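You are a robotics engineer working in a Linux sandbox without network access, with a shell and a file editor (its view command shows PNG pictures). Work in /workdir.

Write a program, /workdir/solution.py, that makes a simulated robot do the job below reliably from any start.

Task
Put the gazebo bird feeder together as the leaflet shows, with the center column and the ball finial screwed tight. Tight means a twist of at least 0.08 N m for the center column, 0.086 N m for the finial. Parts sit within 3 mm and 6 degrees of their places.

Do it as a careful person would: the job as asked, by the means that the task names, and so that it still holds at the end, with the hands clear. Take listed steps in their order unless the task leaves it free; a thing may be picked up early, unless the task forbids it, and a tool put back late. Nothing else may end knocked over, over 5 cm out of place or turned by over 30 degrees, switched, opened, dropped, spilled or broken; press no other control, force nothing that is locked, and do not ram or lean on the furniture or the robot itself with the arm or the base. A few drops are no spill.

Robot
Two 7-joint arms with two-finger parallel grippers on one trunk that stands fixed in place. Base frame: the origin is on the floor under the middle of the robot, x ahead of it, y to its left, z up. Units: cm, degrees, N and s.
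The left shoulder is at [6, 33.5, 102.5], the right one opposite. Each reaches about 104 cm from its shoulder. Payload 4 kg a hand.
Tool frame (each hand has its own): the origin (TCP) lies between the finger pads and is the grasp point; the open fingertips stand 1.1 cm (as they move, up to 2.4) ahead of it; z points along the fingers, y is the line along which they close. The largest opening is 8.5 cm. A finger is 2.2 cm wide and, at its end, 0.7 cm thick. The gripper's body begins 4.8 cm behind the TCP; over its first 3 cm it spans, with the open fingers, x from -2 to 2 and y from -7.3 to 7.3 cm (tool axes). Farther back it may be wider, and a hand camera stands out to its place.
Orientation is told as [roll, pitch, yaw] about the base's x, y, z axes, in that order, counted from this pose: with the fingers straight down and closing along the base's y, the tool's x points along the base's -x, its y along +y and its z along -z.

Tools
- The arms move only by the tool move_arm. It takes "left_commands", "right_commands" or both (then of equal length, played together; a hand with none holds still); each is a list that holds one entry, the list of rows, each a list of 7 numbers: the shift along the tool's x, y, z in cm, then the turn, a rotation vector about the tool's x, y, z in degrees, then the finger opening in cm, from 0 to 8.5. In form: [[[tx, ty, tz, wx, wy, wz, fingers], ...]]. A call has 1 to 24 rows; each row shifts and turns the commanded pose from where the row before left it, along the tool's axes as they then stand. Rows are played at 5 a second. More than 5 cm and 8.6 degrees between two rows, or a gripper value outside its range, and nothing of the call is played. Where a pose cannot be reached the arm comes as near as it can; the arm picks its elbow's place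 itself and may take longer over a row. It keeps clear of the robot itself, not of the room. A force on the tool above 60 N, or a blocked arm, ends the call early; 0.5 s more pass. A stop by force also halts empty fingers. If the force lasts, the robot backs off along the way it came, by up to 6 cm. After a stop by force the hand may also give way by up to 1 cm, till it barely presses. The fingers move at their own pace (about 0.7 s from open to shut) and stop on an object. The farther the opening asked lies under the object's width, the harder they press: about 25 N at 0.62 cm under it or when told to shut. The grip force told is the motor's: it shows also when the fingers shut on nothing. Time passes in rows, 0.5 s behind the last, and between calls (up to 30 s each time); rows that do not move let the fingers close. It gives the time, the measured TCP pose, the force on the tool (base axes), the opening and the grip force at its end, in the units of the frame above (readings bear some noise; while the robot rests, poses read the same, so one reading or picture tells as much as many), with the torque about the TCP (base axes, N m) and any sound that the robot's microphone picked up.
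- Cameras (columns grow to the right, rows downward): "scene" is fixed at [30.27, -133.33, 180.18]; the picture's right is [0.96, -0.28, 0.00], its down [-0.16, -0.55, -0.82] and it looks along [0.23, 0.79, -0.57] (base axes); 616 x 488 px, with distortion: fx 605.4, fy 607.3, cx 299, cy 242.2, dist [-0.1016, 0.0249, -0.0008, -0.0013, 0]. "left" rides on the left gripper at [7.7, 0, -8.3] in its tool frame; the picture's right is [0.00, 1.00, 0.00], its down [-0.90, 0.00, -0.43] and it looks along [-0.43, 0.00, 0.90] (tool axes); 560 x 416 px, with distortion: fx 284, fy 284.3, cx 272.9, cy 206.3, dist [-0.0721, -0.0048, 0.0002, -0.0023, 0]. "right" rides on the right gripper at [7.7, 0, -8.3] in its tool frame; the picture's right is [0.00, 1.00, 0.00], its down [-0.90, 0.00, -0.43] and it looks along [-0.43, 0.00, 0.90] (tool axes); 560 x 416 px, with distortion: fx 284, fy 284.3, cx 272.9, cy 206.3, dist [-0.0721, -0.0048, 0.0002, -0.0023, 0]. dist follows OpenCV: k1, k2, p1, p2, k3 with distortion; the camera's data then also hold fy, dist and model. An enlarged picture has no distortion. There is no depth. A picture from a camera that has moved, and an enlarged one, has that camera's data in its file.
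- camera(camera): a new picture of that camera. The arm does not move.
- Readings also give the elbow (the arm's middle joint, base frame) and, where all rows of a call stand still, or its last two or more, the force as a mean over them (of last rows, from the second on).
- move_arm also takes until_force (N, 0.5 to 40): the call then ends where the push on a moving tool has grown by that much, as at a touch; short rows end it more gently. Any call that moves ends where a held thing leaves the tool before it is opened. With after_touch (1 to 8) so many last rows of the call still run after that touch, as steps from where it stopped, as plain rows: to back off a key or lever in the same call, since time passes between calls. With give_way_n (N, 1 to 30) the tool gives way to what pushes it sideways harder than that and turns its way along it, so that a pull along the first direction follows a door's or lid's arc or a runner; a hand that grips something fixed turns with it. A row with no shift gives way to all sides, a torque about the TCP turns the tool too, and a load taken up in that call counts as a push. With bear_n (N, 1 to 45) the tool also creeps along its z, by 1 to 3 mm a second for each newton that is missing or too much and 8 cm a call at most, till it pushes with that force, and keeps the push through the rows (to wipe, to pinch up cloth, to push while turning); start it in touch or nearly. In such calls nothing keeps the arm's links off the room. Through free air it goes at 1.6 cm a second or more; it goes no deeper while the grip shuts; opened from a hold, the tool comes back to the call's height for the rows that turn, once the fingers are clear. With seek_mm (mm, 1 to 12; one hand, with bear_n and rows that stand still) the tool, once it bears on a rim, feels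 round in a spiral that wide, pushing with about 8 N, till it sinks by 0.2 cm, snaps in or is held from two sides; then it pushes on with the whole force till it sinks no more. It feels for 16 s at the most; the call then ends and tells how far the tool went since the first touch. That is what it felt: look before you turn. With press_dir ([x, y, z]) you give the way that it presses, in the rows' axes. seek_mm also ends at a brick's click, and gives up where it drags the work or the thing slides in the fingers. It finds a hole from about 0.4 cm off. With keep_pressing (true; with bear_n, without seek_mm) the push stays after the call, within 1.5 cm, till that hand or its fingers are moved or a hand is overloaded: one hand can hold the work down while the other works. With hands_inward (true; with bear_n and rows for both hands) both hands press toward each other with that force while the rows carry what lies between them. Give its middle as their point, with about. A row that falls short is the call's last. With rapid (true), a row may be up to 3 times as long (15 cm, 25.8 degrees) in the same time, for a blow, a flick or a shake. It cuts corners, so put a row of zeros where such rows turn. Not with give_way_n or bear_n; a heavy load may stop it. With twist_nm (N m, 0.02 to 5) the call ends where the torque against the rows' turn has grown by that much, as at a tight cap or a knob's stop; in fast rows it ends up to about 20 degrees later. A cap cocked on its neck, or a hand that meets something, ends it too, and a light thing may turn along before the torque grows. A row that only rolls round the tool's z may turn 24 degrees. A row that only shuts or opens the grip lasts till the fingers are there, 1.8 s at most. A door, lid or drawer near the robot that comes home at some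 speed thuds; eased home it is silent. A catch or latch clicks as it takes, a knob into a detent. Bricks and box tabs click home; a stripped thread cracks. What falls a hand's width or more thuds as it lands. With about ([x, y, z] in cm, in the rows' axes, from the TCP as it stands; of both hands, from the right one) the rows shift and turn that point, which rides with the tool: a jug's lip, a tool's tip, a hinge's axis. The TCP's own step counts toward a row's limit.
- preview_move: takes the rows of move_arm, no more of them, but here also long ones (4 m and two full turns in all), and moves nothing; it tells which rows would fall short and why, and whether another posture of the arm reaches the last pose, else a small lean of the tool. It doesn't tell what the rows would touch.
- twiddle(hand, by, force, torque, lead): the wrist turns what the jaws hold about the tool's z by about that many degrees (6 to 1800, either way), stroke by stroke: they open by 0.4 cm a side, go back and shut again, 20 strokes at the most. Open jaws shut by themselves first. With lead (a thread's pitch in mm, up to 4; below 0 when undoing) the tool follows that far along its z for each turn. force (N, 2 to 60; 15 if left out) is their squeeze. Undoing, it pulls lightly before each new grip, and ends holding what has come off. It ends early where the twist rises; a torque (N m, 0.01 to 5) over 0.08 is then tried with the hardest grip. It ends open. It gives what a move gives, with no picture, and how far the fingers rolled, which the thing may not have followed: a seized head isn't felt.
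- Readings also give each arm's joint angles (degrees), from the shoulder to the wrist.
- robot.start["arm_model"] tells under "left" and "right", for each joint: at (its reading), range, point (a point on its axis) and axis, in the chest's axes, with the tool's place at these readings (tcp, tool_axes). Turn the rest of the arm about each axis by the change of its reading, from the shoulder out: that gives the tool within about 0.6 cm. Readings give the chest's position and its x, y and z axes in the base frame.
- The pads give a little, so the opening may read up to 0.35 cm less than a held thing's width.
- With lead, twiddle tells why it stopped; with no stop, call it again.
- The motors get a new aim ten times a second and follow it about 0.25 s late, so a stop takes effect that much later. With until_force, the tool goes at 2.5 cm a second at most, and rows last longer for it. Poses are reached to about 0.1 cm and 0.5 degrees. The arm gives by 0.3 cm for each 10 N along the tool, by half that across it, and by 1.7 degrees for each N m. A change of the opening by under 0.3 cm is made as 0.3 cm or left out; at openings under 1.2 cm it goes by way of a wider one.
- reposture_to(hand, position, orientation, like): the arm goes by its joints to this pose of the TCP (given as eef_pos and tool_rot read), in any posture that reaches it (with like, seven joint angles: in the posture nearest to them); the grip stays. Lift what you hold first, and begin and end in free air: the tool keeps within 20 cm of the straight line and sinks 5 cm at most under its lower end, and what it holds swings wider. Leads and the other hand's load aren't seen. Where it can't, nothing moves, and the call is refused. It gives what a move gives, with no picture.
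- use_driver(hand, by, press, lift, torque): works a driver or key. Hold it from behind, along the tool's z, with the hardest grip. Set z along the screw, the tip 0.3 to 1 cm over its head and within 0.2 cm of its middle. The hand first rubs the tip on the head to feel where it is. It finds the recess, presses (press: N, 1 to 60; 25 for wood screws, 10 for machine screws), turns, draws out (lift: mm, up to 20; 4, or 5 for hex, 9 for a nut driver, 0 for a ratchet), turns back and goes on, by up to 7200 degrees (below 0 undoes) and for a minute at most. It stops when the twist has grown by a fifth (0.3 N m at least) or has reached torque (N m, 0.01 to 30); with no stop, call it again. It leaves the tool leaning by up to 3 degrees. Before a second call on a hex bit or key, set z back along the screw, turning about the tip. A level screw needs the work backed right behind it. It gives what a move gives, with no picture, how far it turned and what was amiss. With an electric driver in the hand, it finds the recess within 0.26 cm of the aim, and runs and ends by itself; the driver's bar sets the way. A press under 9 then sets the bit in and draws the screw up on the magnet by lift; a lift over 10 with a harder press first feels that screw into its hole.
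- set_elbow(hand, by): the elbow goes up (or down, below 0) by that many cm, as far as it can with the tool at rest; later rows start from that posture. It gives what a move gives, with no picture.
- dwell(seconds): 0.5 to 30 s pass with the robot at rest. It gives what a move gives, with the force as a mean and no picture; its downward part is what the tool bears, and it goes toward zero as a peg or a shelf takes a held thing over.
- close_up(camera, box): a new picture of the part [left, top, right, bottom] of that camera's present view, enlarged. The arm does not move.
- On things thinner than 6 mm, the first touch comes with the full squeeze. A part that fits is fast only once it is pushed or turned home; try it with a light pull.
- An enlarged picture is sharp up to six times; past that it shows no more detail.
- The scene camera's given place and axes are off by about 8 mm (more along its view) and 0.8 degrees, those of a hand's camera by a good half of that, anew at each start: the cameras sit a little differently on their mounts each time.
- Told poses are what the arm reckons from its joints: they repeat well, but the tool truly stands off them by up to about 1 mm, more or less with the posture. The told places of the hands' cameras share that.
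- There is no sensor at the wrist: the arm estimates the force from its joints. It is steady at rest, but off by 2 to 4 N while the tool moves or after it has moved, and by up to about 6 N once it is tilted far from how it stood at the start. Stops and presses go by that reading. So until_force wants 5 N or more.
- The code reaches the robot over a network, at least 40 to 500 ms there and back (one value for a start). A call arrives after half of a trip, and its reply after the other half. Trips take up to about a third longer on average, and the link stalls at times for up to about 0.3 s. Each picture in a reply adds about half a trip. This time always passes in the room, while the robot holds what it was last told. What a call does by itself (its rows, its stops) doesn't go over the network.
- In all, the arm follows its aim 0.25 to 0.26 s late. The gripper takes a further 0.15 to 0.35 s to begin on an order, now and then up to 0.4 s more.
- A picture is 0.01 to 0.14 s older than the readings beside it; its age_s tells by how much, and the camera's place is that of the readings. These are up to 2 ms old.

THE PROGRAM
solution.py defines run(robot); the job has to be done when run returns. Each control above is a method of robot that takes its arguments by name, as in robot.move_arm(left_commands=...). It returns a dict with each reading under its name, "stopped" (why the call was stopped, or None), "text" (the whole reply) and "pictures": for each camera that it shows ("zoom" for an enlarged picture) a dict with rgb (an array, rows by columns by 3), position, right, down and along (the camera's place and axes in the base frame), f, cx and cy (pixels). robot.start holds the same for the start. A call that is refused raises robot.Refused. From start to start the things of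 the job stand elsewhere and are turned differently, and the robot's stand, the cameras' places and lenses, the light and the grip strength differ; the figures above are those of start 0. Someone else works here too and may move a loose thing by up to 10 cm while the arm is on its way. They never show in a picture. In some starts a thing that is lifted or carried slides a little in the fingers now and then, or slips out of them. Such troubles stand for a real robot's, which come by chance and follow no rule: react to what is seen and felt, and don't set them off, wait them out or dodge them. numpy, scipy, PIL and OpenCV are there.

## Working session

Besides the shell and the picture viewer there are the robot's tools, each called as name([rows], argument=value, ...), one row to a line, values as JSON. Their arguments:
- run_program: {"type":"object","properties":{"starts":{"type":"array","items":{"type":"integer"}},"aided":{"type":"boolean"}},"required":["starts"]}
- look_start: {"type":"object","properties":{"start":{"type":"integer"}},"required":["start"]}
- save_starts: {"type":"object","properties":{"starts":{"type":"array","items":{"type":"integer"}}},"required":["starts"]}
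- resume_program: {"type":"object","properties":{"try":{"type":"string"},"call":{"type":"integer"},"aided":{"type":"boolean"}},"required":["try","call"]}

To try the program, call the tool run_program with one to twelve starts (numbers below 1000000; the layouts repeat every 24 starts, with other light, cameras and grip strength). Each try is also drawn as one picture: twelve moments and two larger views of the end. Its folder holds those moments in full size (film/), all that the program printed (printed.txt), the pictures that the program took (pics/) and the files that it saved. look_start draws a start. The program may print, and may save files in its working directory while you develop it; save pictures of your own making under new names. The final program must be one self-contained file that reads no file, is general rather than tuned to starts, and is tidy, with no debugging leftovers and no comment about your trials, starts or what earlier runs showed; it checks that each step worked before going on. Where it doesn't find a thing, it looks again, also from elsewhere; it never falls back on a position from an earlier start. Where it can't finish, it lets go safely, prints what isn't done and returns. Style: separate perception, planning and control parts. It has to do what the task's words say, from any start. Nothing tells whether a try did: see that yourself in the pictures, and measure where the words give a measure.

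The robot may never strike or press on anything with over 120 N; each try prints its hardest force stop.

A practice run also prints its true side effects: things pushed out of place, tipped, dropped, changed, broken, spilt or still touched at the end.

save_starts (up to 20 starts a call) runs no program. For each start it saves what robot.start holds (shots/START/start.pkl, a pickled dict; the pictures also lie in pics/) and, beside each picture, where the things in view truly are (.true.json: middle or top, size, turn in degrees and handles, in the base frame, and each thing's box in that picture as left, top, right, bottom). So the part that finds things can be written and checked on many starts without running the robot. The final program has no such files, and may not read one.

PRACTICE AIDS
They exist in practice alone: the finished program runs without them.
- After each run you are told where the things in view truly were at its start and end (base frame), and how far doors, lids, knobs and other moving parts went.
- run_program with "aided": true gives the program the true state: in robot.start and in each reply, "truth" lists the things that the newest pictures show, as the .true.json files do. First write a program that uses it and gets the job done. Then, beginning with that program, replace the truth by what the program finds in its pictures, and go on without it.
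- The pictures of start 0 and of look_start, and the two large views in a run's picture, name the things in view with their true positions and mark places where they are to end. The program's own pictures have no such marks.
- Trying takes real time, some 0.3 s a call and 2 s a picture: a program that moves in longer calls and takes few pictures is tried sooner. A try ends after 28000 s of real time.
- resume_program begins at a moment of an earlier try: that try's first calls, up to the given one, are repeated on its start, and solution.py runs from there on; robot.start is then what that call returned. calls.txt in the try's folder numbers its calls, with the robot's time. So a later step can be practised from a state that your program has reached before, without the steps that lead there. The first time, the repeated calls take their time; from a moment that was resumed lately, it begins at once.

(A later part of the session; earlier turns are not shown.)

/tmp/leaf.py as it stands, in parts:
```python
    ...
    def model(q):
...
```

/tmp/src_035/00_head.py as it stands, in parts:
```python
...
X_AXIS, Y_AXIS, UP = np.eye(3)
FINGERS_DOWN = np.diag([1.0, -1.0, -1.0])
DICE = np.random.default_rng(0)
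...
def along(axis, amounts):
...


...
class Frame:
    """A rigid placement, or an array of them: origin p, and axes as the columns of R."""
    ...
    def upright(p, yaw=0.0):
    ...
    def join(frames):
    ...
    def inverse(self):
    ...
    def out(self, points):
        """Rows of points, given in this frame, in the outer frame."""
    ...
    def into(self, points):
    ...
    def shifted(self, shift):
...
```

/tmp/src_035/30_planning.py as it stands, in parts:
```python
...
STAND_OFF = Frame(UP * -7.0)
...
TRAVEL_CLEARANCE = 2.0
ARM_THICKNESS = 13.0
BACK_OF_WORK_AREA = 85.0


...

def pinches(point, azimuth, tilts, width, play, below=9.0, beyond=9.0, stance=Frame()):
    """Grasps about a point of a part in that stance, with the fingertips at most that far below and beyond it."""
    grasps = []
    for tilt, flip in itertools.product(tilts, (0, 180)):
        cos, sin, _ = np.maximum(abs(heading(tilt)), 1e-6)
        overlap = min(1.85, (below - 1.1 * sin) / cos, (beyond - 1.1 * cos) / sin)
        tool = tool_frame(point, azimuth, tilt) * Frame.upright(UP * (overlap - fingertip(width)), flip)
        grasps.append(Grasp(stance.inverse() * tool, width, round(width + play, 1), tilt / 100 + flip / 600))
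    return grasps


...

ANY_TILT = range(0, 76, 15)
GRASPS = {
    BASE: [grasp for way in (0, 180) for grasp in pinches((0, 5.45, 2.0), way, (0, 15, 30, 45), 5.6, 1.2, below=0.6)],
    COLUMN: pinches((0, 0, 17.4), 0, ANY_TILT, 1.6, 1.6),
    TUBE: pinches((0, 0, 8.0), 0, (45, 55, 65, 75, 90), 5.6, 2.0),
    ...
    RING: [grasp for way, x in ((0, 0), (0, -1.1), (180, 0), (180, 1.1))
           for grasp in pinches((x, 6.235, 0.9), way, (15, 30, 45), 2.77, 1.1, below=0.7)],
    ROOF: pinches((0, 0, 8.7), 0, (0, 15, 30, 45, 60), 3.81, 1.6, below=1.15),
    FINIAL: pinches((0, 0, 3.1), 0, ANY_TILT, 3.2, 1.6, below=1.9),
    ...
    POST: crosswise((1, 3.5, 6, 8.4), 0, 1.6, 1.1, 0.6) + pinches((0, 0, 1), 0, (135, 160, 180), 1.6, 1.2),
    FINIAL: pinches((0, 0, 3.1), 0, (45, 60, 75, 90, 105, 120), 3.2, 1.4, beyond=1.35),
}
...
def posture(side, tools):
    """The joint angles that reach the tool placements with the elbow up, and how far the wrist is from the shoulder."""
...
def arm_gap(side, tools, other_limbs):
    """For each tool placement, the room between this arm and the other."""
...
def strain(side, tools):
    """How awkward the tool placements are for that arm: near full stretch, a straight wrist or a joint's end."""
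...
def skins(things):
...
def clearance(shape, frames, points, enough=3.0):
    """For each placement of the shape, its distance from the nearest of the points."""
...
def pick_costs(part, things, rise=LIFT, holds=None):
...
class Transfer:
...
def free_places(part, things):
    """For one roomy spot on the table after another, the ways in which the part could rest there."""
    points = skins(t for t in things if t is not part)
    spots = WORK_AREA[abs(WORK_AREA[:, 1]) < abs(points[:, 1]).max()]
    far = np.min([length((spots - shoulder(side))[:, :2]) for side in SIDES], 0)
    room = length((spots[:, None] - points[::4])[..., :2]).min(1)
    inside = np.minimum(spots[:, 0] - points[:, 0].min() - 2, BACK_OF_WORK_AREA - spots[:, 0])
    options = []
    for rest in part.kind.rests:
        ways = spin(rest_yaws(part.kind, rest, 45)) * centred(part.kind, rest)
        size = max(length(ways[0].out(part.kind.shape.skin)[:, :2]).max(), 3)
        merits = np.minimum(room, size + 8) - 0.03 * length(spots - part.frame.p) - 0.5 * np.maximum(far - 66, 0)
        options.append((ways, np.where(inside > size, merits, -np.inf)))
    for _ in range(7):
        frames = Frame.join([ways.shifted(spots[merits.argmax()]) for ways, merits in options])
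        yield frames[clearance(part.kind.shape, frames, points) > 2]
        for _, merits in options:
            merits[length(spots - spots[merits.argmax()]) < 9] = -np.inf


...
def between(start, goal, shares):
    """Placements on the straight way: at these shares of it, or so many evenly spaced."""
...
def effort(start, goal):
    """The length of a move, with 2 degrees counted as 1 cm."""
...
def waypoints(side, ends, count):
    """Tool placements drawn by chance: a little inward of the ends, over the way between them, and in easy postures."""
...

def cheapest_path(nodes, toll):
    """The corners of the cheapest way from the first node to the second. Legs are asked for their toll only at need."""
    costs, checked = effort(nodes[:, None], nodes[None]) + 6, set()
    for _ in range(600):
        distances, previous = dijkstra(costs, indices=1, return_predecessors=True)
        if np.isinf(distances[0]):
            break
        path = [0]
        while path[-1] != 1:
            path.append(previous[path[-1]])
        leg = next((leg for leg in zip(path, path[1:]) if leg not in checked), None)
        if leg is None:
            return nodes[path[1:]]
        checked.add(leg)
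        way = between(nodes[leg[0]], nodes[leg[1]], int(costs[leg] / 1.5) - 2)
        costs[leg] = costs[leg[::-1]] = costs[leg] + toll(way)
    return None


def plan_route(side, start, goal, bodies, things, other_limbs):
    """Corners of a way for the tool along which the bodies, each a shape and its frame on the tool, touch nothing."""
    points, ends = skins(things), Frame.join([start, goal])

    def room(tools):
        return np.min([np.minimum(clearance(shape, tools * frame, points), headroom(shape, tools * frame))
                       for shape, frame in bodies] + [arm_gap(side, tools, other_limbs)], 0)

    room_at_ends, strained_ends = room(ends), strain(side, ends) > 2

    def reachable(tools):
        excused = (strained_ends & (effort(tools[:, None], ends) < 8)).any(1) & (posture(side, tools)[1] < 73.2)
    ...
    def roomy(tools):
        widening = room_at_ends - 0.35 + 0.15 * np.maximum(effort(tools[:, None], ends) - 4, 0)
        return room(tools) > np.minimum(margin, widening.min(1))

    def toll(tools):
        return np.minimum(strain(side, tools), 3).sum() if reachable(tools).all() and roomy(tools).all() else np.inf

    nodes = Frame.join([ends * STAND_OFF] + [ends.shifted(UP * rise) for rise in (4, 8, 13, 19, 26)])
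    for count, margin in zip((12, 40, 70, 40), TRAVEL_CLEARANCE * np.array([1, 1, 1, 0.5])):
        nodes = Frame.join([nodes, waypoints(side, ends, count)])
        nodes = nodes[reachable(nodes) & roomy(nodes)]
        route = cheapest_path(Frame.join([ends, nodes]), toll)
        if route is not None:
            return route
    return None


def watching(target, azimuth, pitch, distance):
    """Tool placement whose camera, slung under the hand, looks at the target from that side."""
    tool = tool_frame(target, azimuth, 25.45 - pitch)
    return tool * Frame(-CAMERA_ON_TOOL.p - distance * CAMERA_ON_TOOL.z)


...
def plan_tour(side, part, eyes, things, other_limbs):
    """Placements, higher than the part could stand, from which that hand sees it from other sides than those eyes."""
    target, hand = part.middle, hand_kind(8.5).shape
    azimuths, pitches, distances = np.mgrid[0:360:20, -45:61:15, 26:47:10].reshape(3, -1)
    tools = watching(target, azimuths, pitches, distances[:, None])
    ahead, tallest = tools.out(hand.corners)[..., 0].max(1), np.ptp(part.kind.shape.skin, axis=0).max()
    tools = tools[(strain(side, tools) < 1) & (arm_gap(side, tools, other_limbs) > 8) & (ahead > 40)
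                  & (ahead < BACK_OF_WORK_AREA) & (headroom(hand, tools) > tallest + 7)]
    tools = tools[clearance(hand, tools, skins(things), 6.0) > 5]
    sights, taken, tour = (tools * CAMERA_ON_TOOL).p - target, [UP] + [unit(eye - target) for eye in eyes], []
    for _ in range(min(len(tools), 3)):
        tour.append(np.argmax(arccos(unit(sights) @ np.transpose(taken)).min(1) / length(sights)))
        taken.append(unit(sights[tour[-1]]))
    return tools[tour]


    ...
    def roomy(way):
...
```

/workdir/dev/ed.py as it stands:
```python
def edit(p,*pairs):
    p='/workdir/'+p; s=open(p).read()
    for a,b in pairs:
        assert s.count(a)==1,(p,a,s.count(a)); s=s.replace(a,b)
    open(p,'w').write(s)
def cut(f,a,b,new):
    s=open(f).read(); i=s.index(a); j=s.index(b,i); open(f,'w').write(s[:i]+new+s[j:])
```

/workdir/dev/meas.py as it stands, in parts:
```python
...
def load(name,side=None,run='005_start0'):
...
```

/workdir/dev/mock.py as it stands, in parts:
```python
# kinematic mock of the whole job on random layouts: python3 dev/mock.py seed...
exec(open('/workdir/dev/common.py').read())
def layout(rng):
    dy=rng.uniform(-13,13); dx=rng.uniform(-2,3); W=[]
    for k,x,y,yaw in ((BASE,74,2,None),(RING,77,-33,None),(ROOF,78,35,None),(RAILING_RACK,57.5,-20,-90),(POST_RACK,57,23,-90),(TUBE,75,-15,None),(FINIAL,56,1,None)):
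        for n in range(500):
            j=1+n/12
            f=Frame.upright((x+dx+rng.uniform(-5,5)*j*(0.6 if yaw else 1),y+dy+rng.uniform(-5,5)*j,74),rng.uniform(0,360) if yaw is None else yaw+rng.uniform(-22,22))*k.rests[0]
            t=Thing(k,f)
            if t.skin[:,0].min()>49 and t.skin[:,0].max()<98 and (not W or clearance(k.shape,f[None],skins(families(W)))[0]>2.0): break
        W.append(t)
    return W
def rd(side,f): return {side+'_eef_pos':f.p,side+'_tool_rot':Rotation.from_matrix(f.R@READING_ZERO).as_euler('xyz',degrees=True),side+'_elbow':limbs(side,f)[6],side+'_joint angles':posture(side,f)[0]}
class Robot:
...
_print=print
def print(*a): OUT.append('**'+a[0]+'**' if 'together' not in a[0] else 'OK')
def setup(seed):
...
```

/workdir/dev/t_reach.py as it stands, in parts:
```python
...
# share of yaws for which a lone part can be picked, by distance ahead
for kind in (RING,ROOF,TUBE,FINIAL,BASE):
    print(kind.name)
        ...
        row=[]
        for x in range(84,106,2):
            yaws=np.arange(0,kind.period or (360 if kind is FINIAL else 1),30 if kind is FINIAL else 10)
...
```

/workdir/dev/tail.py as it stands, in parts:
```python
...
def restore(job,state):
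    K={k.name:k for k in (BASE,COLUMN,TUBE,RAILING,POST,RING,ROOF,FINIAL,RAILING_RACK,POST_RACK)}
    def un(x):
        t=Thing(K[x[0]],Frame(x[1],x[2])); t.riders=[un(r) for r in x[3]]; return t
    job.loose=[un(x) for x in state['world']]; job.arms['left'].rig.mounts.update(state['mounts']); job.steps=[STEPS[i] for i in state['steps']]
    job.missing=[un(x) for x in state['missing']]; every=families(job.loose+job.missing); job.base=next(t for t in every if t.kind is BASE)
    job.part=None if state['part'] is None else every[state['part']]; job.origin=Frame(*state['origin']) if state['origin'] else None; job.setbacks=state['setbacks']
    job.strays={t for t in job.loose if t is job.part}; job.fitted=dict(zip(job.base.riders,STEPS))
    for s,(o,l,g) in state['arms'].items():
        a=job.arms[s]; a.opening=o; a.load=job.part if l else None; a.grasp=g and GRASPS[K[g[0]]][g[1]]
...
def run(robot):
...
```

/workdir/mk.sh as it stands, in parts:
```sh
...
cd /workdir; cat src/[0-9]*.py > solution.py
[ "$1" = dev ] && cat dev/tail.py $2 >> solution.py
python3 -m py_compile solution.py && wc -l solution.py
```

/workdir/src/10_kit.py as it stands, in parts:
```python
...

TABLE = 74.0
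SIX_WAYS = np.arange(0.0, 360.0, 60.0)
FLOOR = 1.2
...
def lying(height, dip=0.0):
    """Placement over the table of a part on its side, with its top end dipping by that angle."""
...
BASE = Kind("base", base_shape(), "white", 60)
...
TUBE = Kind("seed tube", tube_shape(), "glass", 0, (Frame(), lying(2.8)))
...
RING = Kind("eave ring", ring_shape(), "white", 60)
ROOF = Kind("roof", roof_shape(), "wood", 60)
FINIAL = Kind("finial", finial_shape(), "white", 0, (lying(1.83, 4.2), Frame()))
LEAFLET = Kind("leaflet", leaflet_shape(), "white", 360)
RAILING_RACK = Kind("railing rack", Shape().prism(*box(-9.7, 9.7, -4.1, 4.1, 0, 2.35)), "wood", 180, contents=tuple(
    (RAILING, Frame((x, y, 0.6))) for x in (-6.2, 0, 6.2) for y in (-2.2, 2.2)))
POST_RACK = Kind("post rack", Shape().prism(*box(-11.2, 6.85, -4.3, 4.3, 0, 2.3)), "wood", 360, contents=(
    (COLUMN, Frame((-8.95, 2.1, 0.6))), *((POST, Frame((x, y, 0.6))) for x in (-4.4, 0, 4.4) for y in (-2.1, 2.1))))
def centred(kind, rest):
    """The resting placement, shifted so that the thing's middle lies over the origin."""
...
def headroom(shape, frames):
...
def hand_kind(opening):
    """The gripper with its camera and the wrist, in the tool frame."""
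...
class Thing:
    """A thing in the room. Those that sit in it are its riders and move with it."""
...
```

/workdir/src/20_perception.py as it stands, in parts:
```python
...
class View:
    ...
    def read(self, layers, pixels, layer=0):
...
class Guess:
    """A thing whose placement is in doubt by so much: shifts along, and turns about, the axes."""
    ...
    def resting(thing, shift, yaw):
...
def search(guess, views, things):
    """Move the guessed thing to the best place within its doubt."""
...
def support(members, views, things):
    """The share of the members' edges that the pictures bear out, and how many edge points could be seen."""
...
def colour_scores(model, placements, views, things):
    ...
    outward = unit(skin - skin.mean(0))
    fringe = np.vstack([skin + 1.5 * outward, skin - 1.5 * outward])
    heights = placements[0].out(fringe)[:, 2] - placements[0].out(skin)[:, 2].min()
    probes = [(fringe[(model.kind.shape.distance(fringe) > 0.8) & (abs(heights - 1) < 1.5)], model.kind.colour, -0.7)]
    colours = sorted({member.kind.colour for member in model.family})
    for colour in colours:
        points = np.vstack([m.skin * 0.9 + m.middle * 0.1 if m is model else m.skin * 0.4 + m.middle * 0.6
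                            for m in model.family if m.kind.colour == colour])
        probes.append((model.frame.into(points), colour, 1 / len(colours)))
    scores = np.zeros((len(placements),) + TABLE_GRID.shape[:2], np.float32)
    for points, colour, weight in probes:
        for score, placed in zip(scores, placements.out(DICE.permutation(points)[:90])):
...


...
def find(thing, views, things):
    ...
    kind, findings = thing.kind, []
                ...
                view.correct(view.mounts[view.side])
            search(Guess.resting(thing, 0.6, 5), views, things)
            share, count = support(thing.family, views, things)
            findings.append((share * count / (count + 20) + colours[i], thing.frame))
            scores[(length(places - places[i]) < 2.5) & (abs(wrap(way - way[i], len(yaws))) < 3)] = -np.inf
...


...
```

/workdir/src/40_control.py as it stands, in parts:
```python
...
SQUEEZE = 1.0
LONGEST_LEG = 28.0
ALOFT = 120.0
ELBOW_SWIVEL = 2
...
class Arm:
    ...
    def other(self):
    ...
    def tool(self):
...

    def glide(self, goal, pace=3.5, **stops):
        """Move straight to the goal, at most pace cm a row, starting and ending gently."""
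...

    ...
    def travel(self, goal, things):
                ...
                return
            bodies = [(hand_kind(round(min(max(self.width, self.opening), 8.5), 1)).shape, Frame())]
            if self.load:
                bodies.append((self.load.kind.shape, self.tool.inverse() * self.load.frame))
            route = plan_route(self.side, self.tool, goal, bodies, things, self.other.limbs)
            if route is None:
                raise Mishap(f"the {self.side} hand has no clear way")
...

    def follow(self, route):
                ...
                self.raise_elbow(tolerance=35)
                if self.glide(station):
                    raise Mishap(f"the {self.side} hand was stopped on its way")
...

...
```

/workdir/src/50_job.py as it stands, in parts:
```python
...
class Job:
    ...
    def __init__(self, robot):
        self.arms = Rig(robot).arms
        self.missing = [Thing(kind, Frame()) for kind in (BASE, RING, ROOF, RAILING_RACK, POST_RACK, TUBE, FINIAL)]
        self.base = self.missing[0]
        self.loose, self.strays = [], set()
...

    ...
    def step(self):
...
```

```bash
cd /workdir && sed -n 129,132p src/00_head.py && python3 - <<'EOF'
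exec(open('dev/ed.py').read())
edit('src/20_perception.py',('''        probes.append((model.frame.into(points), colour, 1 / len(colours)))
''','''        points = model.frame.into(points)
        probes.append((points[points[:, 2] < 9] if model.kind is LEAFLET else points, colour, 1 / len(colours)))
'''))
edit('src/30_planning.py',('''ANY_TILT = range(0, 76, 15)
''','''ANY_TILT, REACHING_TILTS = range(0, 76, 15), (15, 30, 37, 45, 52, 60)
'''),
('''    BASE: [grasp for way in (0, 180) for grasp in pinches((0, 5.45, 2.0), way, (0, 15, 30, 45), 5.6, 1.2, below=0.6)],''',
'''    BASE: [grasp for way in (0, 180)
           for grasp in pinches((0, 5.45, 2.0), way, (0, *REACHING_TILTS), 5.6, 1.2, below=0.6)],'''),
('way, (15, 30, 45), 2.77','way, REACHING_TILTS, 2.77'),
('0, (0, 15, 30, 45, 60), 3.81','0, (0, *REACHING_TILTS), 3.81'),
('''(45, 60, 75, 90, 105, 120), 3.2, 1.4, beyond=1.35),''','''(45, 60, 75, 90, 105, 120, 135), 3.2, 1.4, beyond=1.35)
    + pinches((0, -2.35, 1.8), 0, (0,), 4.7, 1.4, below=0.9, stance=lying(1.8)),'''))
EOF
sed -i 's/range(84,106,2)/range(76,106,2)/g' dev/t_reach.py; python3 dev/t_reach.py & python3 dev/t_leaf.py 1 1 > /tmp/o0.txt 2>&1; wait; sort -k5 /tmp/o0.txt | paste - -
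```

```text
def tool_frame(p, azimuth, tilt=0.0, roll=0.0):
    """Tool placement with the camera on the azimuth's side and the fingers tilted toward that side."""
    return Frame(p, turn(along(UP, azimuth)) @ turn(along(X_AXIS, roll)) @ turn(along(-Y_AXIS, tilt)) @ FINGERS_DOWN)

eave ring
 -60 100% 100% 100% 100% 100% 100% 100% 100% 100% 100%  83%  66%  33%  33%   0%
 -33 100% 100% 100% 100% 100% 100% 100% 100% 100% 100% 100% 100%  83%  50%  50%
 -15 100% 100% 100% 100% 100% 100% 100% 100% 100% 100% 100%  83%  66%  66%  50%
   0 100% 100% 100% 100% 100% 100% 100% 100% 100% 100% 100% 100%  83%  16%   0%
roof
 -60 100% 100% 100% 100% 100% 100% 100% 100% 100% 100%  83%  66%  33%   0%   0%
 -33 100% 100% 100% 100% 100% 100% 100% 100% 100% 100% 100% 100% 100%  33%   0%
 -15 100% 100% 100% 100% 100% 100% 100% 100% 100% 100% 100% 100%  33%  16%   0%
   0 100% 100% 100% 100% 100% 100% 100% 100% 100% 100%  50%  16%   0%   0%   0%
seed tube
 -60 100% 100% 100% 100% 100% 100% 100% 100% 100% 100% 100% 100% 100%   0%   0%
 -33 100% 100% 100% 100% 100% 100% 100% 100% 100% 100% 100% 100% 100% 100% 100%
 -15 100% 100% 100% 100% 100% 100% 100% 100% 100% 100% 100% 100% 100% 100%   0%
   0 100% 100% 100% 100% 100% 100% 100% 100% 100% 100% 100% 100%   0%   0%   0%
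finial
 -60 100% 100%  91%  66%  66%  50%  41%  41%  33%   8%   8%  16%   0%   0%   0%
 -33 100% 100% 100% 100% 100%  66%  50%  50%  41%  41%  33%  16%   0%   0%   0%
 -15 100% 100% 100% 100%  83%  66%  50%  50%  41%  33%   8%   8%   0%   0%   0%
   0 100% 100%  83%  83%  66%  50%  66%  41%   8%   8%   0%   0%   0%   0%   0%
base
 -60 100% 100% 100% 100% 100% 100% 100% 100% 100%  83%  83%  66%  33%   0%   0%
 -33 100% 100% 100% 100% 100% 100% 100% 100% 100% 100% 100%  83%  50%  50%  83%
 -15 100% 100% 100% 100% 100% 100% 100% 100% 100% 100%  83%  50%  66%  66%  33%
   0 100% 100% 100% 100% 100% 100% 100% 100% 100%  83%  83% 100%  50%   0%   0%
       76   78   80   82   84   86   88   90   92   94   96   98  100  102  104
030_start107 [96.1 -3. ] -7.9 0.96 1s	030_start105 [ 95.5 -10.5] 0.2 0.98 1s
035_start129 [ 95.6 -10.4] 0.2 0.99 1s	035_start126 [96.8  7.5] -7.8 0.81 1s
/023_start52 [96.9  5.7] 8.0 0.91 1s	/030_start99 [93.8 -7.6] -7.1 0.97 1s
/023_start51 [93.9 -7.5] -7.1 0.98 1s	/023_start54 [96.8  9.3] -7.9 0.98 1s
/023_start55 [96.5 -5.8] 12.9 0.98 1s	/041_start18 [88.6  7.4] -2.1 0.98 1s
030_start103 [96.3 -5.8] 12.9 0.98 1s	030_start104 [87.2  6.7] 0.4 0.98 1s
035_start130 [92.8  7.6] 3.2 0.98 1s	/023_start49 [92.9  0.6] 3.5 0.99 1s
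/023_start50 [93.7 -6.2] 4.3 0.99 1s	/023_start53 [95.2 -6.5] 8.8 0.99 1s
/030_start97 [92.9  0.6] 3.2 0.99 1s	/041_start13 [95.5 14.6] -10.6 0.99 1s
030_start101 [95.3 -6.3] 9.2 0.99 1s	030_start106 [92.8  7.7] 3.2 0.99 1s
035_start103 [96.4 -5.8] 12.9 0.99 1s	035_start120 [96.1 -7.4] 6.5 0.99 1s
035_start122 [93.9 -6.1] 4.4 0.99 1s	035_start124 [96.5  5.9] 7.9 0.99 1s
035_start127 [96.2 -6. ] 12.8 0.99 1s	
```

```bash
cd /workdir && python3 - <<'EOF'
exec(open('dev/ed.py').read())
edit('src/30_planning.py',
('''(45, 60, 75, 90, 105, 120, 135), 3.2, 1.4, beyond=1.35)
''','''range(30, 136, 15), 3.2, 1.4, beyond=1.35)
    + pinches((0, 0, 0.3), 0, (145, 155), 3.6, 1.4, beyond=1.45)
'''))
edit('src/20_perception.py',('''            search(Guess.resting(thing, 0.6, 5), views, things)
            share, count = support(thing.family, views, things)
            findings''','''            search(Guess.resting(thing, 1.5 if kind is LEAFLET else 0.6, 5), views, things)
            share, count = support(thing.family, views, things)
            findings'''))
EOF
sed -i 's/for kind in (RING,ROOF,TUBE,FINIAL,BASE)/for kind in (FINIAL,)/' dev/t_reach.py; python3 dev/t_reach.py & python3 dev/t_leaf.py 0 1 > /tmp/o0.txt 2>&1; wait; awk '{print $(NF-1)}' /tmp/o0.txt | sort | xargs
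```

```text
finial
 -60 100% 100%  91%  66%  66%  58%  66%  50%  33%  33%  25%  25%  25%   8%   0%
 -33 100% 100% 100% 100% 100%  83%  50%  50%  41%  41%  50%  33%  33%   0%   0%
 -15 100% 100% 100% 100%  91%  83%  75%  66%  50%  50%  25%  16%  16%  16%   0%
   0 100% 100%  83%  83%  66%  66%  83%  83%  16%  16%  16%  16%   0%   0%   0%
       76   78   80   82   84   86   88   90   92   94   96   98  100  102  104
0.91 0.97 0.98 0.98 0.98 0.98 0.98 0.98 0.98 0.98 0.98 0.98 0.99 0.99 0.99 0.99 0.99 0.99 0.99 0.99 0.99 0.99 0.99 0.99 0.99 0.99 1119
```

```bash
cd /workdir && python3 - <<'EOF'
exec(open('dev/ed.py').read())
edit('src/30_planning.py',
('''    + pinches((0, 0, 0.3), 0, (145, 155)''','''    + pinches((0, 0, 3.1), 0, (75, 90, 105), 3.2, 1.4, beyond=0.8)
    + pinches((0, 0, 0.3), 0, (145, 155)'''),('4.7, 1.4, below=0.9','4.7, 1.2, below=0.75'))
EOF
python3 dev/t_reach.py; python3 - <<'EOF'
exec(open('/workdir/dev/common.py').read())
for a in range(0,360,15):
    t=Thing(FINIAL,Frame.upright((86,0,74),a)*centred(FINIAL,FINIAL.rests[0])); c=pick_costs(t,[]); s,g,k=np.unravel_index(c.argmin(),c.shape); print(a,'%.1f'%c.min(),g//2,end=' | ')
EOF
```

```text
finial
 -60 100% 100% 100% 100% 100%  91% 100%  83%  66%  58%  58%  41%  25%   8%   0%
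 -33 100% 100% 100% 100% 100% 100% 100% 100%  91%  75%  83%  66%  50%   0%   0%
 -15 100% 100% 100% 100% 100% 100%  91% 100%  91%  83%  50%  33%  33%  16%   0%
   0 100% 100% 100% 100% 100% 100% 100% 100%  50%  33%  33%  16%   0%   0%   0%
       76   78   80   82   84   86   88   90   92   94   96   98  100  102  104
0 1.6 19 | 15 1.5 19 | 30 1.5 18 | 45 1.5 19 | 60 1.5 19 | 75 1.5 18 | 90 2.6 17 | 105 1.5 18 | 120 1.6 19 | 135 1.7 19 | 150 1.5 18 | 165 1.6 19 | 180 1.7 19 | 195 1.0 19 | 210 1.2 6 | 225 2.1 8 | 240 1.0 19 | 255 1.2 6 | 270 2.1 8 | 285 1.2 6 | 300 0.8 19 | 315 2.1 8 | 330 1.2 6 | 345 0.8 19 | 
```

```bash
cd /workdir && python3 - <<'EOF'
exec(open('dev/ed.py').read())
edit('src/10_kit.py',('TABLE = 74.0\n','TABLE, TABLE_FRONT = 74.0, 48.0\n'))
edit('src/30_planning.py',
('''beyond=9.0, stance=Frame()):
    """Grasps about''','''beyond=9.0, stance=Frame(), risk=0.0):
    """Grasps about'''),
('tilt / 100 + flip / 600))','risk + tilt / 100 + flip / 600))'),
('3.2, 1.4, beyond=0.8)','3.2, 1.4, beyond=0.8, risk=2)'),('3.6, 1.4, beyond=1.45)','3.6, 1.4, beyond=1.45, risk=3)'),
('below=0.75, stance=lying(1.8))','below=0.75, stance=lying(1.8), risk=2)'),
('BACK_OF_WORK_AREA = 85.0\n',''),
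('''    inside = np.minimum(spots[:, 0] - points[:, 0].min() - 2, BACK_OF_WORK_AREA - spots[:, 0])
''','''    inside = spots[:, 0] - points[:, 0].min() - 2
'''),
('''                  & (ahead < BACK_OF_WORK_AREA) & (headroom''','''                  & (headroom'''),
('''def cheapest_path(nodes, toll):
    """The corners of the cheapest way from the first node to the second. Legs are asked for their toll only at need."""
    costs, checked = effort(nodes[:, None], nodes[None]) + 6, set()
''','''def low_waypoints(ends, count):
    """Tool placements drawn by chance behind the way between the ends, and little higher than the lower one."""
    way = between(*ends, DICE.uniform(0, 1, count))
    return way.shifted(DICE.uniform((0, -6, 0), (18, 6, 7), (count, 3)) + along(UP, ends.p[:, 2].min() - way.p[:, 2]))


def peril(shape, frames):
    """How bad a fall from each of these placements would be: the worse, the higher and nearer to the table's edge."""
    height, inside = np.maximum(headroom(shape, frames), 0), frames.out(shape.corners)[..., 0].mean(-1) - TABLE_FRONT
    return 8 * np.exp(-np.maximum(inside, 0) / (2 + 0.8 * height)) + height / 6


def cheapest_path(nodes, rates, toll):
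    """The corners of the cheapest way from the first node to the second.

    A leg costs its length at the rates of its two nodes, and a toll that is worked out only at need.
    """
    lengths, checked = effort(nodes[:, None], nodes[None]), set()
    costs = lengths * (rates[:, None] + rates) / 2 + 6
'''),
('int(costs[leg] / 1.5) - 2)','int(lengths[leg] / 1.5) + 2)'),
('''def plan_route(side, start, goal, bodies, things, other_limbs):
    """Corners of a way for the tool along which the bodies, each a shape and its frame on the tool, touch nothing."""
    points, ends = skins(things), Frame.join([start, goal])
''','''def plan_route(side, start, goal, hand, load, things, other_limbs):
    """Corners of a way on which the hand touches nothing, and any load stays low and well over the table, or None."""
    points, ends = skins(things), Frame.join([start, goal])
    loads = [(load.kind.shape, start.inverse() * load.frame)] if load else []
'''),
('for shape, frame in bodies] +','for shape, frame in [(hand, Frame())] + loads] +'),
('''        nodes = Frame.join([nodes, waypoints(side, ends, count)])
        nodes = nodes[reachable(nodes) & roomy(nodes)]
        route = cheapest_path(Frame.join([ends, nodes]), toll)
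''','''        nodes = Frame.join([nodes, waypoints(side, ends, count)] + [low_waypoints(ends, 60) for _ in loads])
        nodes = nodes[reachable(nodes) & roomy(nodes)]
        graph = Frame.join([ends, nodes])
        rates = sum((peril(shape, graph * frame) for shape, frame in loads), np.ones(len(graph)))
        route = cheapest_path(graph, rates, toll)
'''))
edit('src/40_control.py',
('''            bodies = [(hand_kind(round(min(max(self.width, self.opening), 8.5), 1)).shape, Frame())]
            if self.load:
                bodies.append((self.load.kind.shape, self.tool.inverse() * self.load.frame))
            route = plan_route(self.side, self.tool, goal, bodies, things, self.other.limbs)
''','''            hand = hand_kind(round(min(max(self.width, self.opening), 8.5), 1)).shape
            route = plan_route(self.side, self.tool, goal, hand, self.load, things, self.other.limbs)
'''),
('                if self.glide(station):','                if self.glide(station, CARRYING_PACE if self.load else PACE):'),
('def glide(self, goal, pace=3.5,','def glide(self, goal, pace=PACE,'),
('LONGEST_LEG = 28.0\n','PACE, CARRYING_PACE = 3.5, 1.4\nLONGEST_LEG = 28.0\n'))
edit('src/50_job.py',
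('''        self.missing = [Thing(kind, Frame()) for kind in (BASE, RING, ROOF, RAILING_RACK, POST_RACK, TUBE, FINIAL)]''',
'''        self.missing = [Thing(kind, Frame())
                        for kind in (BASE, RING, ROOF, RAILING_RACK, POST_RACK, TUBE, FINIAL, LEAFLET)]'''))
edit('dev/tail.py',('RAILING_RACK,POST_RACK)}','RAILING_RACK,POST_RACK,LEAFLET)}'))
edit('dev/common.py',('RAILING_RACK,POST_RACK)}','RAILING_RACK,POST_RACK,LEAFLET)}'))
edit('dev/mock.py',('W=[]\n','W=[Thing(LEAFLET,Frame.upright((rng.uniform(88,98),dy+rng.uniform(-8,8),74),rng.uniform(-13,13)))]; far=rng.integers(8)\n'),
('''            t=Thing(k,f)
''','''            if k is (RING,ROOF,FINIAL,TUBE,0,0,0,0)[far]: f=f.shifted(X_AXIS*(rng.uniform(82,97 if far<2 else 90)-f.p[0]))
            t=Thing(k,f)
'''),('.max()<98','.max()<108'),('    return W\n','    return W[1:]+W[:1]\n'))
EOF
cat > dev/mr.py <<'EOF'
__name__='x'
exec(open('/workdir/dev/mock.py').read())
_pr=plan_route; ST={}; _peril=peril
if os.environ.get('OLD'):
    peril=lambda s,f:0; low_waypoints=lambda e,c:e.shifted(UP*4.1)
def plan_route(side,start,goal,hand,load,things,ol):
    t0=time.time(); r=_pr(side,start,goal,hand,load,things,ol)
    if r is None:
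        e=Frame.join([start,goal]); pts=skins(things)
        def ang(f):
            a,r,p=Rotation.from_matrix(f.R@FINGERS_DOWN).as_euler('ZXY',degrees=True); return f'{a:.0f}/{-p:.1f}/{r:.1f}'
        _print('NOWAY',side,JOB.step.kind.name,bool(load),start.p,ang(start),goal.p,ang(goal),'strain',strain(side,e),'q',posture(side,e)[0][:,4:].round().tolist(),posture(side,e)[1],'room',clearance(hand,e,pts),arm_gap(side,e,ol))
    elif load:
        c=Frame.join([start,r]); w=Frame.join([between(a,b,int(effort(a,b))+1) for a,b in zip(c,c[1:])])*(start.inverse()*load.frame)
        ST.setdefault(load.kind.name+('' if goal.p[2]>90 or load.kind is not FINIAL else ' aside'),[]).append((len(w),_peril(load.kind.shape,w).mean(),_peril(load.kind.shape,w).sum(),headroom(load.kind.shape,w).mean(),w.p[:,0].mean(),len(r),time.time()-t0))
    return r
for seed in map(int,sys.argv[1:]):
    j=setup(seed); t0=time.time(); b=j.base.frame.p[:2].round(); far=[(t.kind.name,t.frame.p[:2].round()) for t in j.loose[:-1] if t.frame.p[0]>84]
    j.run(); _print(seed,far,b,j.base.frame.p[:2].round(),' '.join(o for o in OUT if o[:3] not in ('rai','pos') or int(o[5:])>3),f'{time.time()-t0:.0f}s',flush=True)
for k,v in ST.items(): _print('%14s'%k,np.mean(v,0).round(1))
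EOF
OLD=1 timeout 560 python3 dev/mr.py 1 2 3 4 5 > /tmp/o0.txt 2>&1 & timeout 560 python3 dev/mr.py 1 2 3 4 5 > /tmp/o1.txt 2>&1; wait; cat /tmp/o0.txt /tmp/o1.txt
```

```text
1 [] [72.  5.] [65. -1.]   [aside] fin-r6 bas-l0 col-l0 sw90 tub-r1 rai-l6 rai-r4 rai-l4 rin-r1 roo-l2 fin-r2 sw90 OK 47s
2 [] [70. -9.] [61. -2.]   [aside] fin-l3 bas-r0 col-l0 sw90 tub-r1 rai-r4 rai-l4 rin-r1 roo-l1 fin-l1 sw90 OK 55s
NOWAY right center column True [ 85.9  -11.63  80.06] -32/49.2/0.0 [57.1  35.49 81.64] -150/-45.0/0.0 strain [1.53 1.6 ] q [[57.0, 53.0, -93.0], [49.0, 29.0, 112.0]] [69.   65.93] room [3. 3.] [28.62  4.7 ]
3 [('finial', array([ 89., -14.]))] [ 73. -12.] [61. -9.]   [aside] fin-r8 **Looking again, as the right hand has no clear way.** [PUTDOWN]  bas-r0 col-l0 sw90 tub-r1 rai-r5 rai-r5 rai-r5 rai-r4 rai-r5 rin-r1 roo-l1 fin-l1 sw90 OK 84s
4 [('finial', array([86., 24.]))] [78. 10.] [67. 14.]   [aside] fin-l8 bas-l0 col-l0 sw90 tub-r1 [ROOM] bas-l0 rai-l4 rai-r4 rai-l4 rin-r1 roo-l1 fin-l1 sw90 OK 64s
5 [('finial', array([88., 18.]))] [75.  5.] [65.  2.]   [aside] fin-l8 bas-l0 col-l0 sw90 tub-r1 rai-r4 rai-l4 rin-r1 roo-l1 fin-l1 sw90 OK 76s
  finial aside [ 94.2   6.1 714.8  13.2  60.    2.4   1.5]
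 center column [ 52.8   5.  264.8  11.3  58.9   2.6   1. ]
     seed tube [ 67.6   5.4 417.3  18.5  69.6   2.2   0.6]
       railing [ 73.3   4.7 392.8  10.8  59.7   2.7   1. ]
          post [ 43.7   4.9 231.4  10.5  58.9   2.3   0.7]
     eave ring [ 56.    5.9 330.8  20.   69.    2.    0.4]
          roof [ 54.6   5.6 308.9  19.4  70.2   2.    0.5]
        finial [ 73.2   6.8 490.5  19.   61.8   1.8   0.5]
1 [] [72.  5.] [65. -1.]   [aside] fin-r6 bas-l0 col-l0 sw90 tub-r1 rai-l6 rai-r4 rai-l4 rin-r1 roo-l2 fin-r2 sw90 OK 58s
2 [] [70. -9.] [61. -2.]   [aside] fin-l3 bas-r0 col-l0 sw90 tub-r1 rai-r4 rai-l4 rin-r1 roo-l1 fin-l1 sw90 OK 88s
NOWAY right center column True [ 85.9  -11.63  80.06] -32/49.2/0.0 [57.1  35.49 81.64] -150/-45.0/0.0 strain [1.53 1.6 ] q [[57.0, 53.0, -93.0], [49.0, 29.0, 112.0]] [69.   65.93] room [3. 3.] [28.62  4.7 ]
NOWAY right railing True [ 56.85 -41.67  83.62] -112/-47.0/0.0 [ 58.27 -15.45  87.22] 171/-47.0/0.0 strain [0.   1.62] q [[-52.0, 64.0, -42.0], [113.0, 33.0, 30.0]] [51.79 36.94] room [2.15 1.63] [53.   38.95]
NOWAY right railing True [ 50. -38. 110.] -115/-25.0/0.0 [ 58.27 -15.45  87.22] 171/-47.0/0.0 strain [0.   1.62] q [[-25.0, 81.0, -87.0], [113.0, 33.0, 30.0]] [55.03 36.94] room [3.   1.63] [53.   38.95]
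NOWAY right railing True [ 55.67 -49.25  82.04] -90/43.0/-0.0 [ 58.27 -15.45  87.22] 171/-47.0/0.0 strain [0.74 1.62] q [[55.0, 56.0, -136.0], [113.0, 33.0, 30.0]] [49.96 36.94] room [2.89 1.63] [52.86 38.95]
NOWAY right railing True [ 50. -38. 110.] -115/-25.0/0.0 [ 58.27 -15.45  87.22] 171/-47.0/0.0 strain [0.   1.62] q [[-25.0, 81.0, -87.0], [113.0, 33.0, 30.0]] [55.03 36.94] room [3.   1.63] [53.   38.95]
NOWAY right railing True [ 55.67 -49.25  82.04] -90/43.0/0.0 [ 58.27 -15.45  87.22] 171/-47.0/0.0 strain [0.74 1.62] q [[55.0, 56.0, -136.0], [113.0, 33.0, 30.0]] [49.96 36.94] room [2.89 1.63] [52.86 38.95]
NOWAY right railing True [ 50. -38. 110.] -115/-25.0/0.0 [ 58.27 -15.45  87.22] 171/-47.0/0.0 strain [0.   1.62] q [[-25.0, 81.0, -87.0], [113.0, 33.0, 30.0]] [55.03 36.94] room [3.   1.63] [53.   38.95]
NOWAY right railing True [ 55.67 -49.25  82.04] -90/43.0/-0.0 [ 58.27 -15.45  87.22] 171/-47.0/0.0 strain [0.74 1.62] q [[55.0, 56.0, -136.0], [113.0, 33.0, 30.0]] [49.96 36.94] room [2.89 1.63] [52.86 38.95]
3 [('finial', array([ 89., -14.]))] [ 73. -12.] [ 61. -10.]   [aside] fin-r8 **Looking again, as the right hand has no clear way.** [PUTDOWN]  bas-r0 col-l0 sw90 tub-r1 rai-r5 **Looking again, as the right hand has no clear way.** **Looking again, as the right hand has no clear way.** [PUTDOWN] [aside] rai-r6 [aside] rai-r6 rai-r6 **Looking again, as the right hand has no clear way.** **Looking again, as the right hand has no clear way.** [PUTDOWN] [aside] rai-r6 [aside] rai-r6 rai-r6 **Looking again, as the right hand has no clear way.** **Looking again, as the right hand has no clear way.** [PUTDOWN] [aside] rai-r6 [aside] rai-r6 rai-r6 **Stopped, as the right hand has no clear way. Not done: railing, railing, railing, railing, railing, railing, post, post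, post, post, post, post, eave ring, roof, finial.** [PUTDOWN] 198s
NOWAY right railing True [ 57.92 -12.49  83.62] -71/-47.0/0.0 [65.62 19.76 87.22] 170/-47.0/0.0 strain [0.   1.13] q [[-45.0, 75.0, -48.0], [52.0, 59.0, 90.0]] [59.3  68.03] room [2.15 1.63] [44.51  2.98]
NOWAY right railing True [ 50. -38. 110.] -115/-25.0/0.0 [65.62 19.76 87.22] 170/-47.0/0.0 strain [0.   1.13] q [[-25.0, 81.0, -87.0], [52.0, 59.0, 90.0]] [55.03 68.03] room [3.   1.63] [53.    2.98]
NOWAY left post True [56.95 40.63 87.05] 99/-45.0/0.0 [68.98  6.28 91.35] -145/-45.0/0.0 strain [0. 0.] q [[-43.0, 75.0, -46.0], [52.0, 60.0, 76.0]] [56.17 60.83] room [1.36 2.82] [53.   18.82]
NOWAY left post True [ 50.  38. 110.] 115/-25.0/0.0 [68.95  6.33 91.35] -155/-45.0/0.0 strain [0. 0.] q [[-25.0, 81.0, -87.0], [58.0, 49.0, 77.0]] [55.03 57.14] room [3.   2.58] [53.   22.24]
4 [('finial', array([86., 24.]))] [78. 10.] [67. 14.]   [aside] fin-l8 bas-l0 col-l0 sw90 tub-r1 [ROOM] bas-l0 rai-l4 rai-r4 **Looking again, as the right hand has no clear way.** **Looking again, as the right hand has no clear way.** [PUTDOWN] [aside] rai-r7 [aside] rai-r7 rai-l6 rai-l4 **Looking again, as the left hand has no clear way.** **Looking again, as the left hand has no clear way.** [PUTDOWN] rin-r1 roo-l1 fin-l1 sw90 OK 165s
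```

```bash
cd /workdir && python3 - <<'EOF'
exec(open('dev/ed.py').read())
old=open('/tmp/src_035/30_planning.py').read()
cp=old[old.index('def cheapest_path'):old.index('def plan_route')]
cp=cp.replace('''        way = between(nodes[leg[0]], nodes[leg[1]], int(costs[leg] / 1.5) - 2)
        costs[leg] = costs[leg[::-1]] = costs[leg] + toll(way)
''','''        costs[leg] = costs[leg[::-1]] = costs[leg] + toll(nodes[leg[0]], nodes[leg[1]])
''')
cut('src/30_planning.py','def low_waypoints','def watching',cp+'''def peril(shape, frames):
    """How bad a fall from each of these placements would be: the worse, the higher and nearer to the table's edge."""
    height, inside = np.maximum(headroom(shape, frames), 0), frames.out(shape.corners)[..., 0].mean(-1) - TABLE_FRONT
    return 8 * np.exp(-np.maximum(inside, 0) / (2 + 0.8 * height)) + height / 6


class Trip:
    """A hand's way from the start to the goal, on which neither it nor its load, if it has one, touches anything."""

    def __init__(self, side, start, goal, hand, load, things, other_limbs):
        self.side, self.points, self.other_limbs = side, skins(things), other_limbs
        self.loads = [(load.kind.shape, start.inverse() * load.frame)] if load else []
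        self.bodies = [(hand, Frame())] + self.loads
        self.ends, self.margin = Frame.join([start, goal]), TRAVEL_CLEARANCE
        self.room_at_ends, self.strained_ends = self.room(self.ends), strain(side, self.ends) > 2

    def room(self, tools):
        return np.min([np.minimum(clearance(shape, tools * frame, self.points), headroom(shape, tools * frame))
                       for shape, frame in self.bodies] + [arm_gap(self.side, tools, self.other_limbs)], 0)

    def reachable(self, tools):
        excused = (self.strained_ends & (effort(tools[:, None], self.ends) < 8)).any(1)
        return np.isfinite(strain(self.side, tools)) | excused & (posture(self.side, tools)[1] < 73.2)

    def roomy(self, tools):
        widening = self.room_at_ends - 0.35 + 0.15 * np.maximum(effort(tools[:, None], self.ends) - 4, 0)
        return self.room(tools) > np.minimum(self.margin, widening.min(1))

    def toll(self, start, goal):
        """What a straight leg strains the arm; infinite where it cannot be gone."""
        tools = between(start, goal, int(effort(start, goal) / 1.5) + 2)
        passable = self.reachable(tools).all() and self.roomy(tools).all()
        return np.minimum(strain(self.side, tools), 3).sum() if passable else np.inf

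    def fare(self, start, goal):
        """The length of straight legs, weighted by the load's peril on them."""
        perils = [peril(shape, end * frame) for shape, frame in self.loads for end in (start, goal)]
        return effort(start, goal) * (1 + sum(perils) / 2)

    def safer(self, route):
        """The route with more corners, moved to where they keep the load low and well over the table."""
        corners = [self.ends[0]]
        for corner in route:
            corners.extend(between(corners[-1], corner, int(effort(corners[-1], corner) / 16) + 1))
        for i in list(range(1, len(corners) - 1)) * 4:
            before, corner, after = corners[i - 1:i + 2]
            trials = corner.shifted(DICE.normal(0, 4, (40, 3)))
            trials = Frame.join([corner, trials[self.reachable(trials) & (self.room(trials) > TRAVEL_CLEARANCE + 0.5)]])
            fares = self.fare(before, trials) + self.fare(trials, after)
            corners[i] = trials[min({0, *np.argsort(fares)[:6:2]},
                                    key=lambda j: fares[j] + self.toll(before, trials[j]) + self.toll(trials[j], after))]
        return corners[1:]

    def plan(self):
        """The corners of the way, or None."""
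        nodes = Frame.join([self.ends * STAND_OFF] + [self.ends.shifted(UP * rise) for rise in (4, 8, 13, 19, 26)])
        for count, share in ((12, 1), (40, 1), (70, 1), (40, 0.5)):
            self.margin = share * TRAVEL_CLEARANCE
            nodes = Frame.join([nodes, waypoints(self.side, self.ends, count)])
            nodes = nodes[self.reachable(nodes) & self.roomy(nodes)]
            route = cheapest_path(Frame.join([self.ends, nodes]), self.toll)
            if route is not None:
                return self.safer(route) if self.loads else route
        return None


''')
edit('src/40_control.py',('plan_route(self.side, self.tool, goal, hand, self.load, things, self.other.limbs)','Trip(self.side, self.tool, goal, hand, self.load, things, self.other.limbs).plan()'))
edit('dev/mr.py',('''_pr=plan_route; ST={}; _peril=peril
if os.environ.get('OLD'):
    peril=lambda s,f:0; low_waypoints=lambda e,c:e.shifted(UP*4.1)
''','''ST={}; _peril=peril; _Trip=Trip
def _pr(*a):
    r=_Trip(*a).plan(); return r if r is None else Frame.join(list(r))
class Trip:
    def __init__(s,*a): s.a=a
    def plan(s): return plan_route(*s.a)
'''))
EOF
timeout 560 python3 dev/mr.py 1 2 3 > /tmp/o0.txt 2>&1 & timeout 560 python3 dev/mr.py 4 5 6 > /tmp/o1.txt 2>&1; wait; cat /tmp/o0.txt /tmp/o1.txt | cut -c1-330
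```

```text
1 [] [72.  5.] [65. -1.]   [aside] fin-r6 bas-l0 col-l0 sw90 tub-r1 rai-l6 rai-r4 rai-l4 rin-r1 roo-l2 fin-r2 sw90 OK 70s
2 [] [70. -9.] [61. -2.]   [aside] fin-l3 bas-r0 col-l0 sw90 tub-r1 rai-r4 rai-l4 rin-r1 roo-l1 fin-l1 sw90 OK 77s
NOWAY right center column True [ 85.9  -11.63  80.06] -32/49.2/0.0 [57.1  35.49 81.64] -150/-45.0/0.0 strain [1.53 1.6 ] q [[57.0, 53.0, -93.0], [49.0, 29.0, 112.0]] [69.   65.93] room [3. 3.] [28.62  4.7 ]
3 [('finial', array([ 89., -14.]))] [ 73. -12.] [61. -9.]   [aside] fin-r8 **Looking again, as the right hand has no clear way.** [PUTDOWN]  bas-r0 col-l0 sw90 tub-r1 rai-r5 rai-r5 rai-r5 rai-r4 rai-r5 rin-r1 roo-l1 fin-l1 sw90 OK 105s
  finial aside [121.3   4.2 518.5   8.5  57.9   8.3   4.1]
 center column [ 43.3   2.4 111.9   6.6  62.6   4.7   2.1]
     seed tube [ 40.3   4.1 165.8  14.4  70.1   4.    1.3]
       railing [ 67.9   2.8 192.8   6.7  61.4   5.6   2.4]
          post [ 36.    3.4 130.1   8.   60.5   3.6   1.3]
     eave ring [ 50.3   4.3 214.8  14.5  69.3   4.    1.1]
          roof [ 49.7   4.4 218.1  15.7  71.3   4.    1.1]
        finial [ 72.5   3.8 271.4  11.7  65.5   4.8   1.6]
4 [('finial', array([86., 24.]))] [78. 10.] [67. 14.]   [aside] fin-l8 bas-l0 col-l0 sw90 tub-r1 [ROOM] bas-l0 rai-l4 rai-r4 rai-l4 rin-r1 roo-l1 fin-l1 sw90 OK 100s
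5 [('finial', array([88., 18.]))] [75.  5.] [65.  2.]   [aside] fin-l8 bas-l0 col-l0 sw90 tub-r1 rai-r4 rai-l4 rin-r1 roo-l1 fin-l1 sw90 OK 101s
6 [('roof', array([94., 41.]))] [75.  1.] [71.  2.]   bas-l0 col-l0 sw90 tub-r1 rai-r4 rai-l4 rai-r5 pos-l4 rin-r1 roo-l3 fin-l1 sw90 OK 54s
  finial aside [ 65.5   1.6 103.    6.9  74.    5.5   2.2]
 center column [39.7  1.2 49.4  4.9 66.2  4.   1.3]
     seed tube [ 81.3   3.6 222.   13.6  74.4   6.    1.9]
       railing [ 77.7   2.3 173.1   6.7  63.6   6.2   2.8]
          post [ 44.    2.9 128.3   7.7  62.9   4.1   1.8]
     eave ring [ 58.7   3.5 194.6  13.8  75.2   4.7   1.7]
          roof [ 64.3   3.6 220.8  13.8  74.4   5.    2. ]
        finial [ 86.3   3.9 315.3  11.6  65.6   6.    2.8]
```

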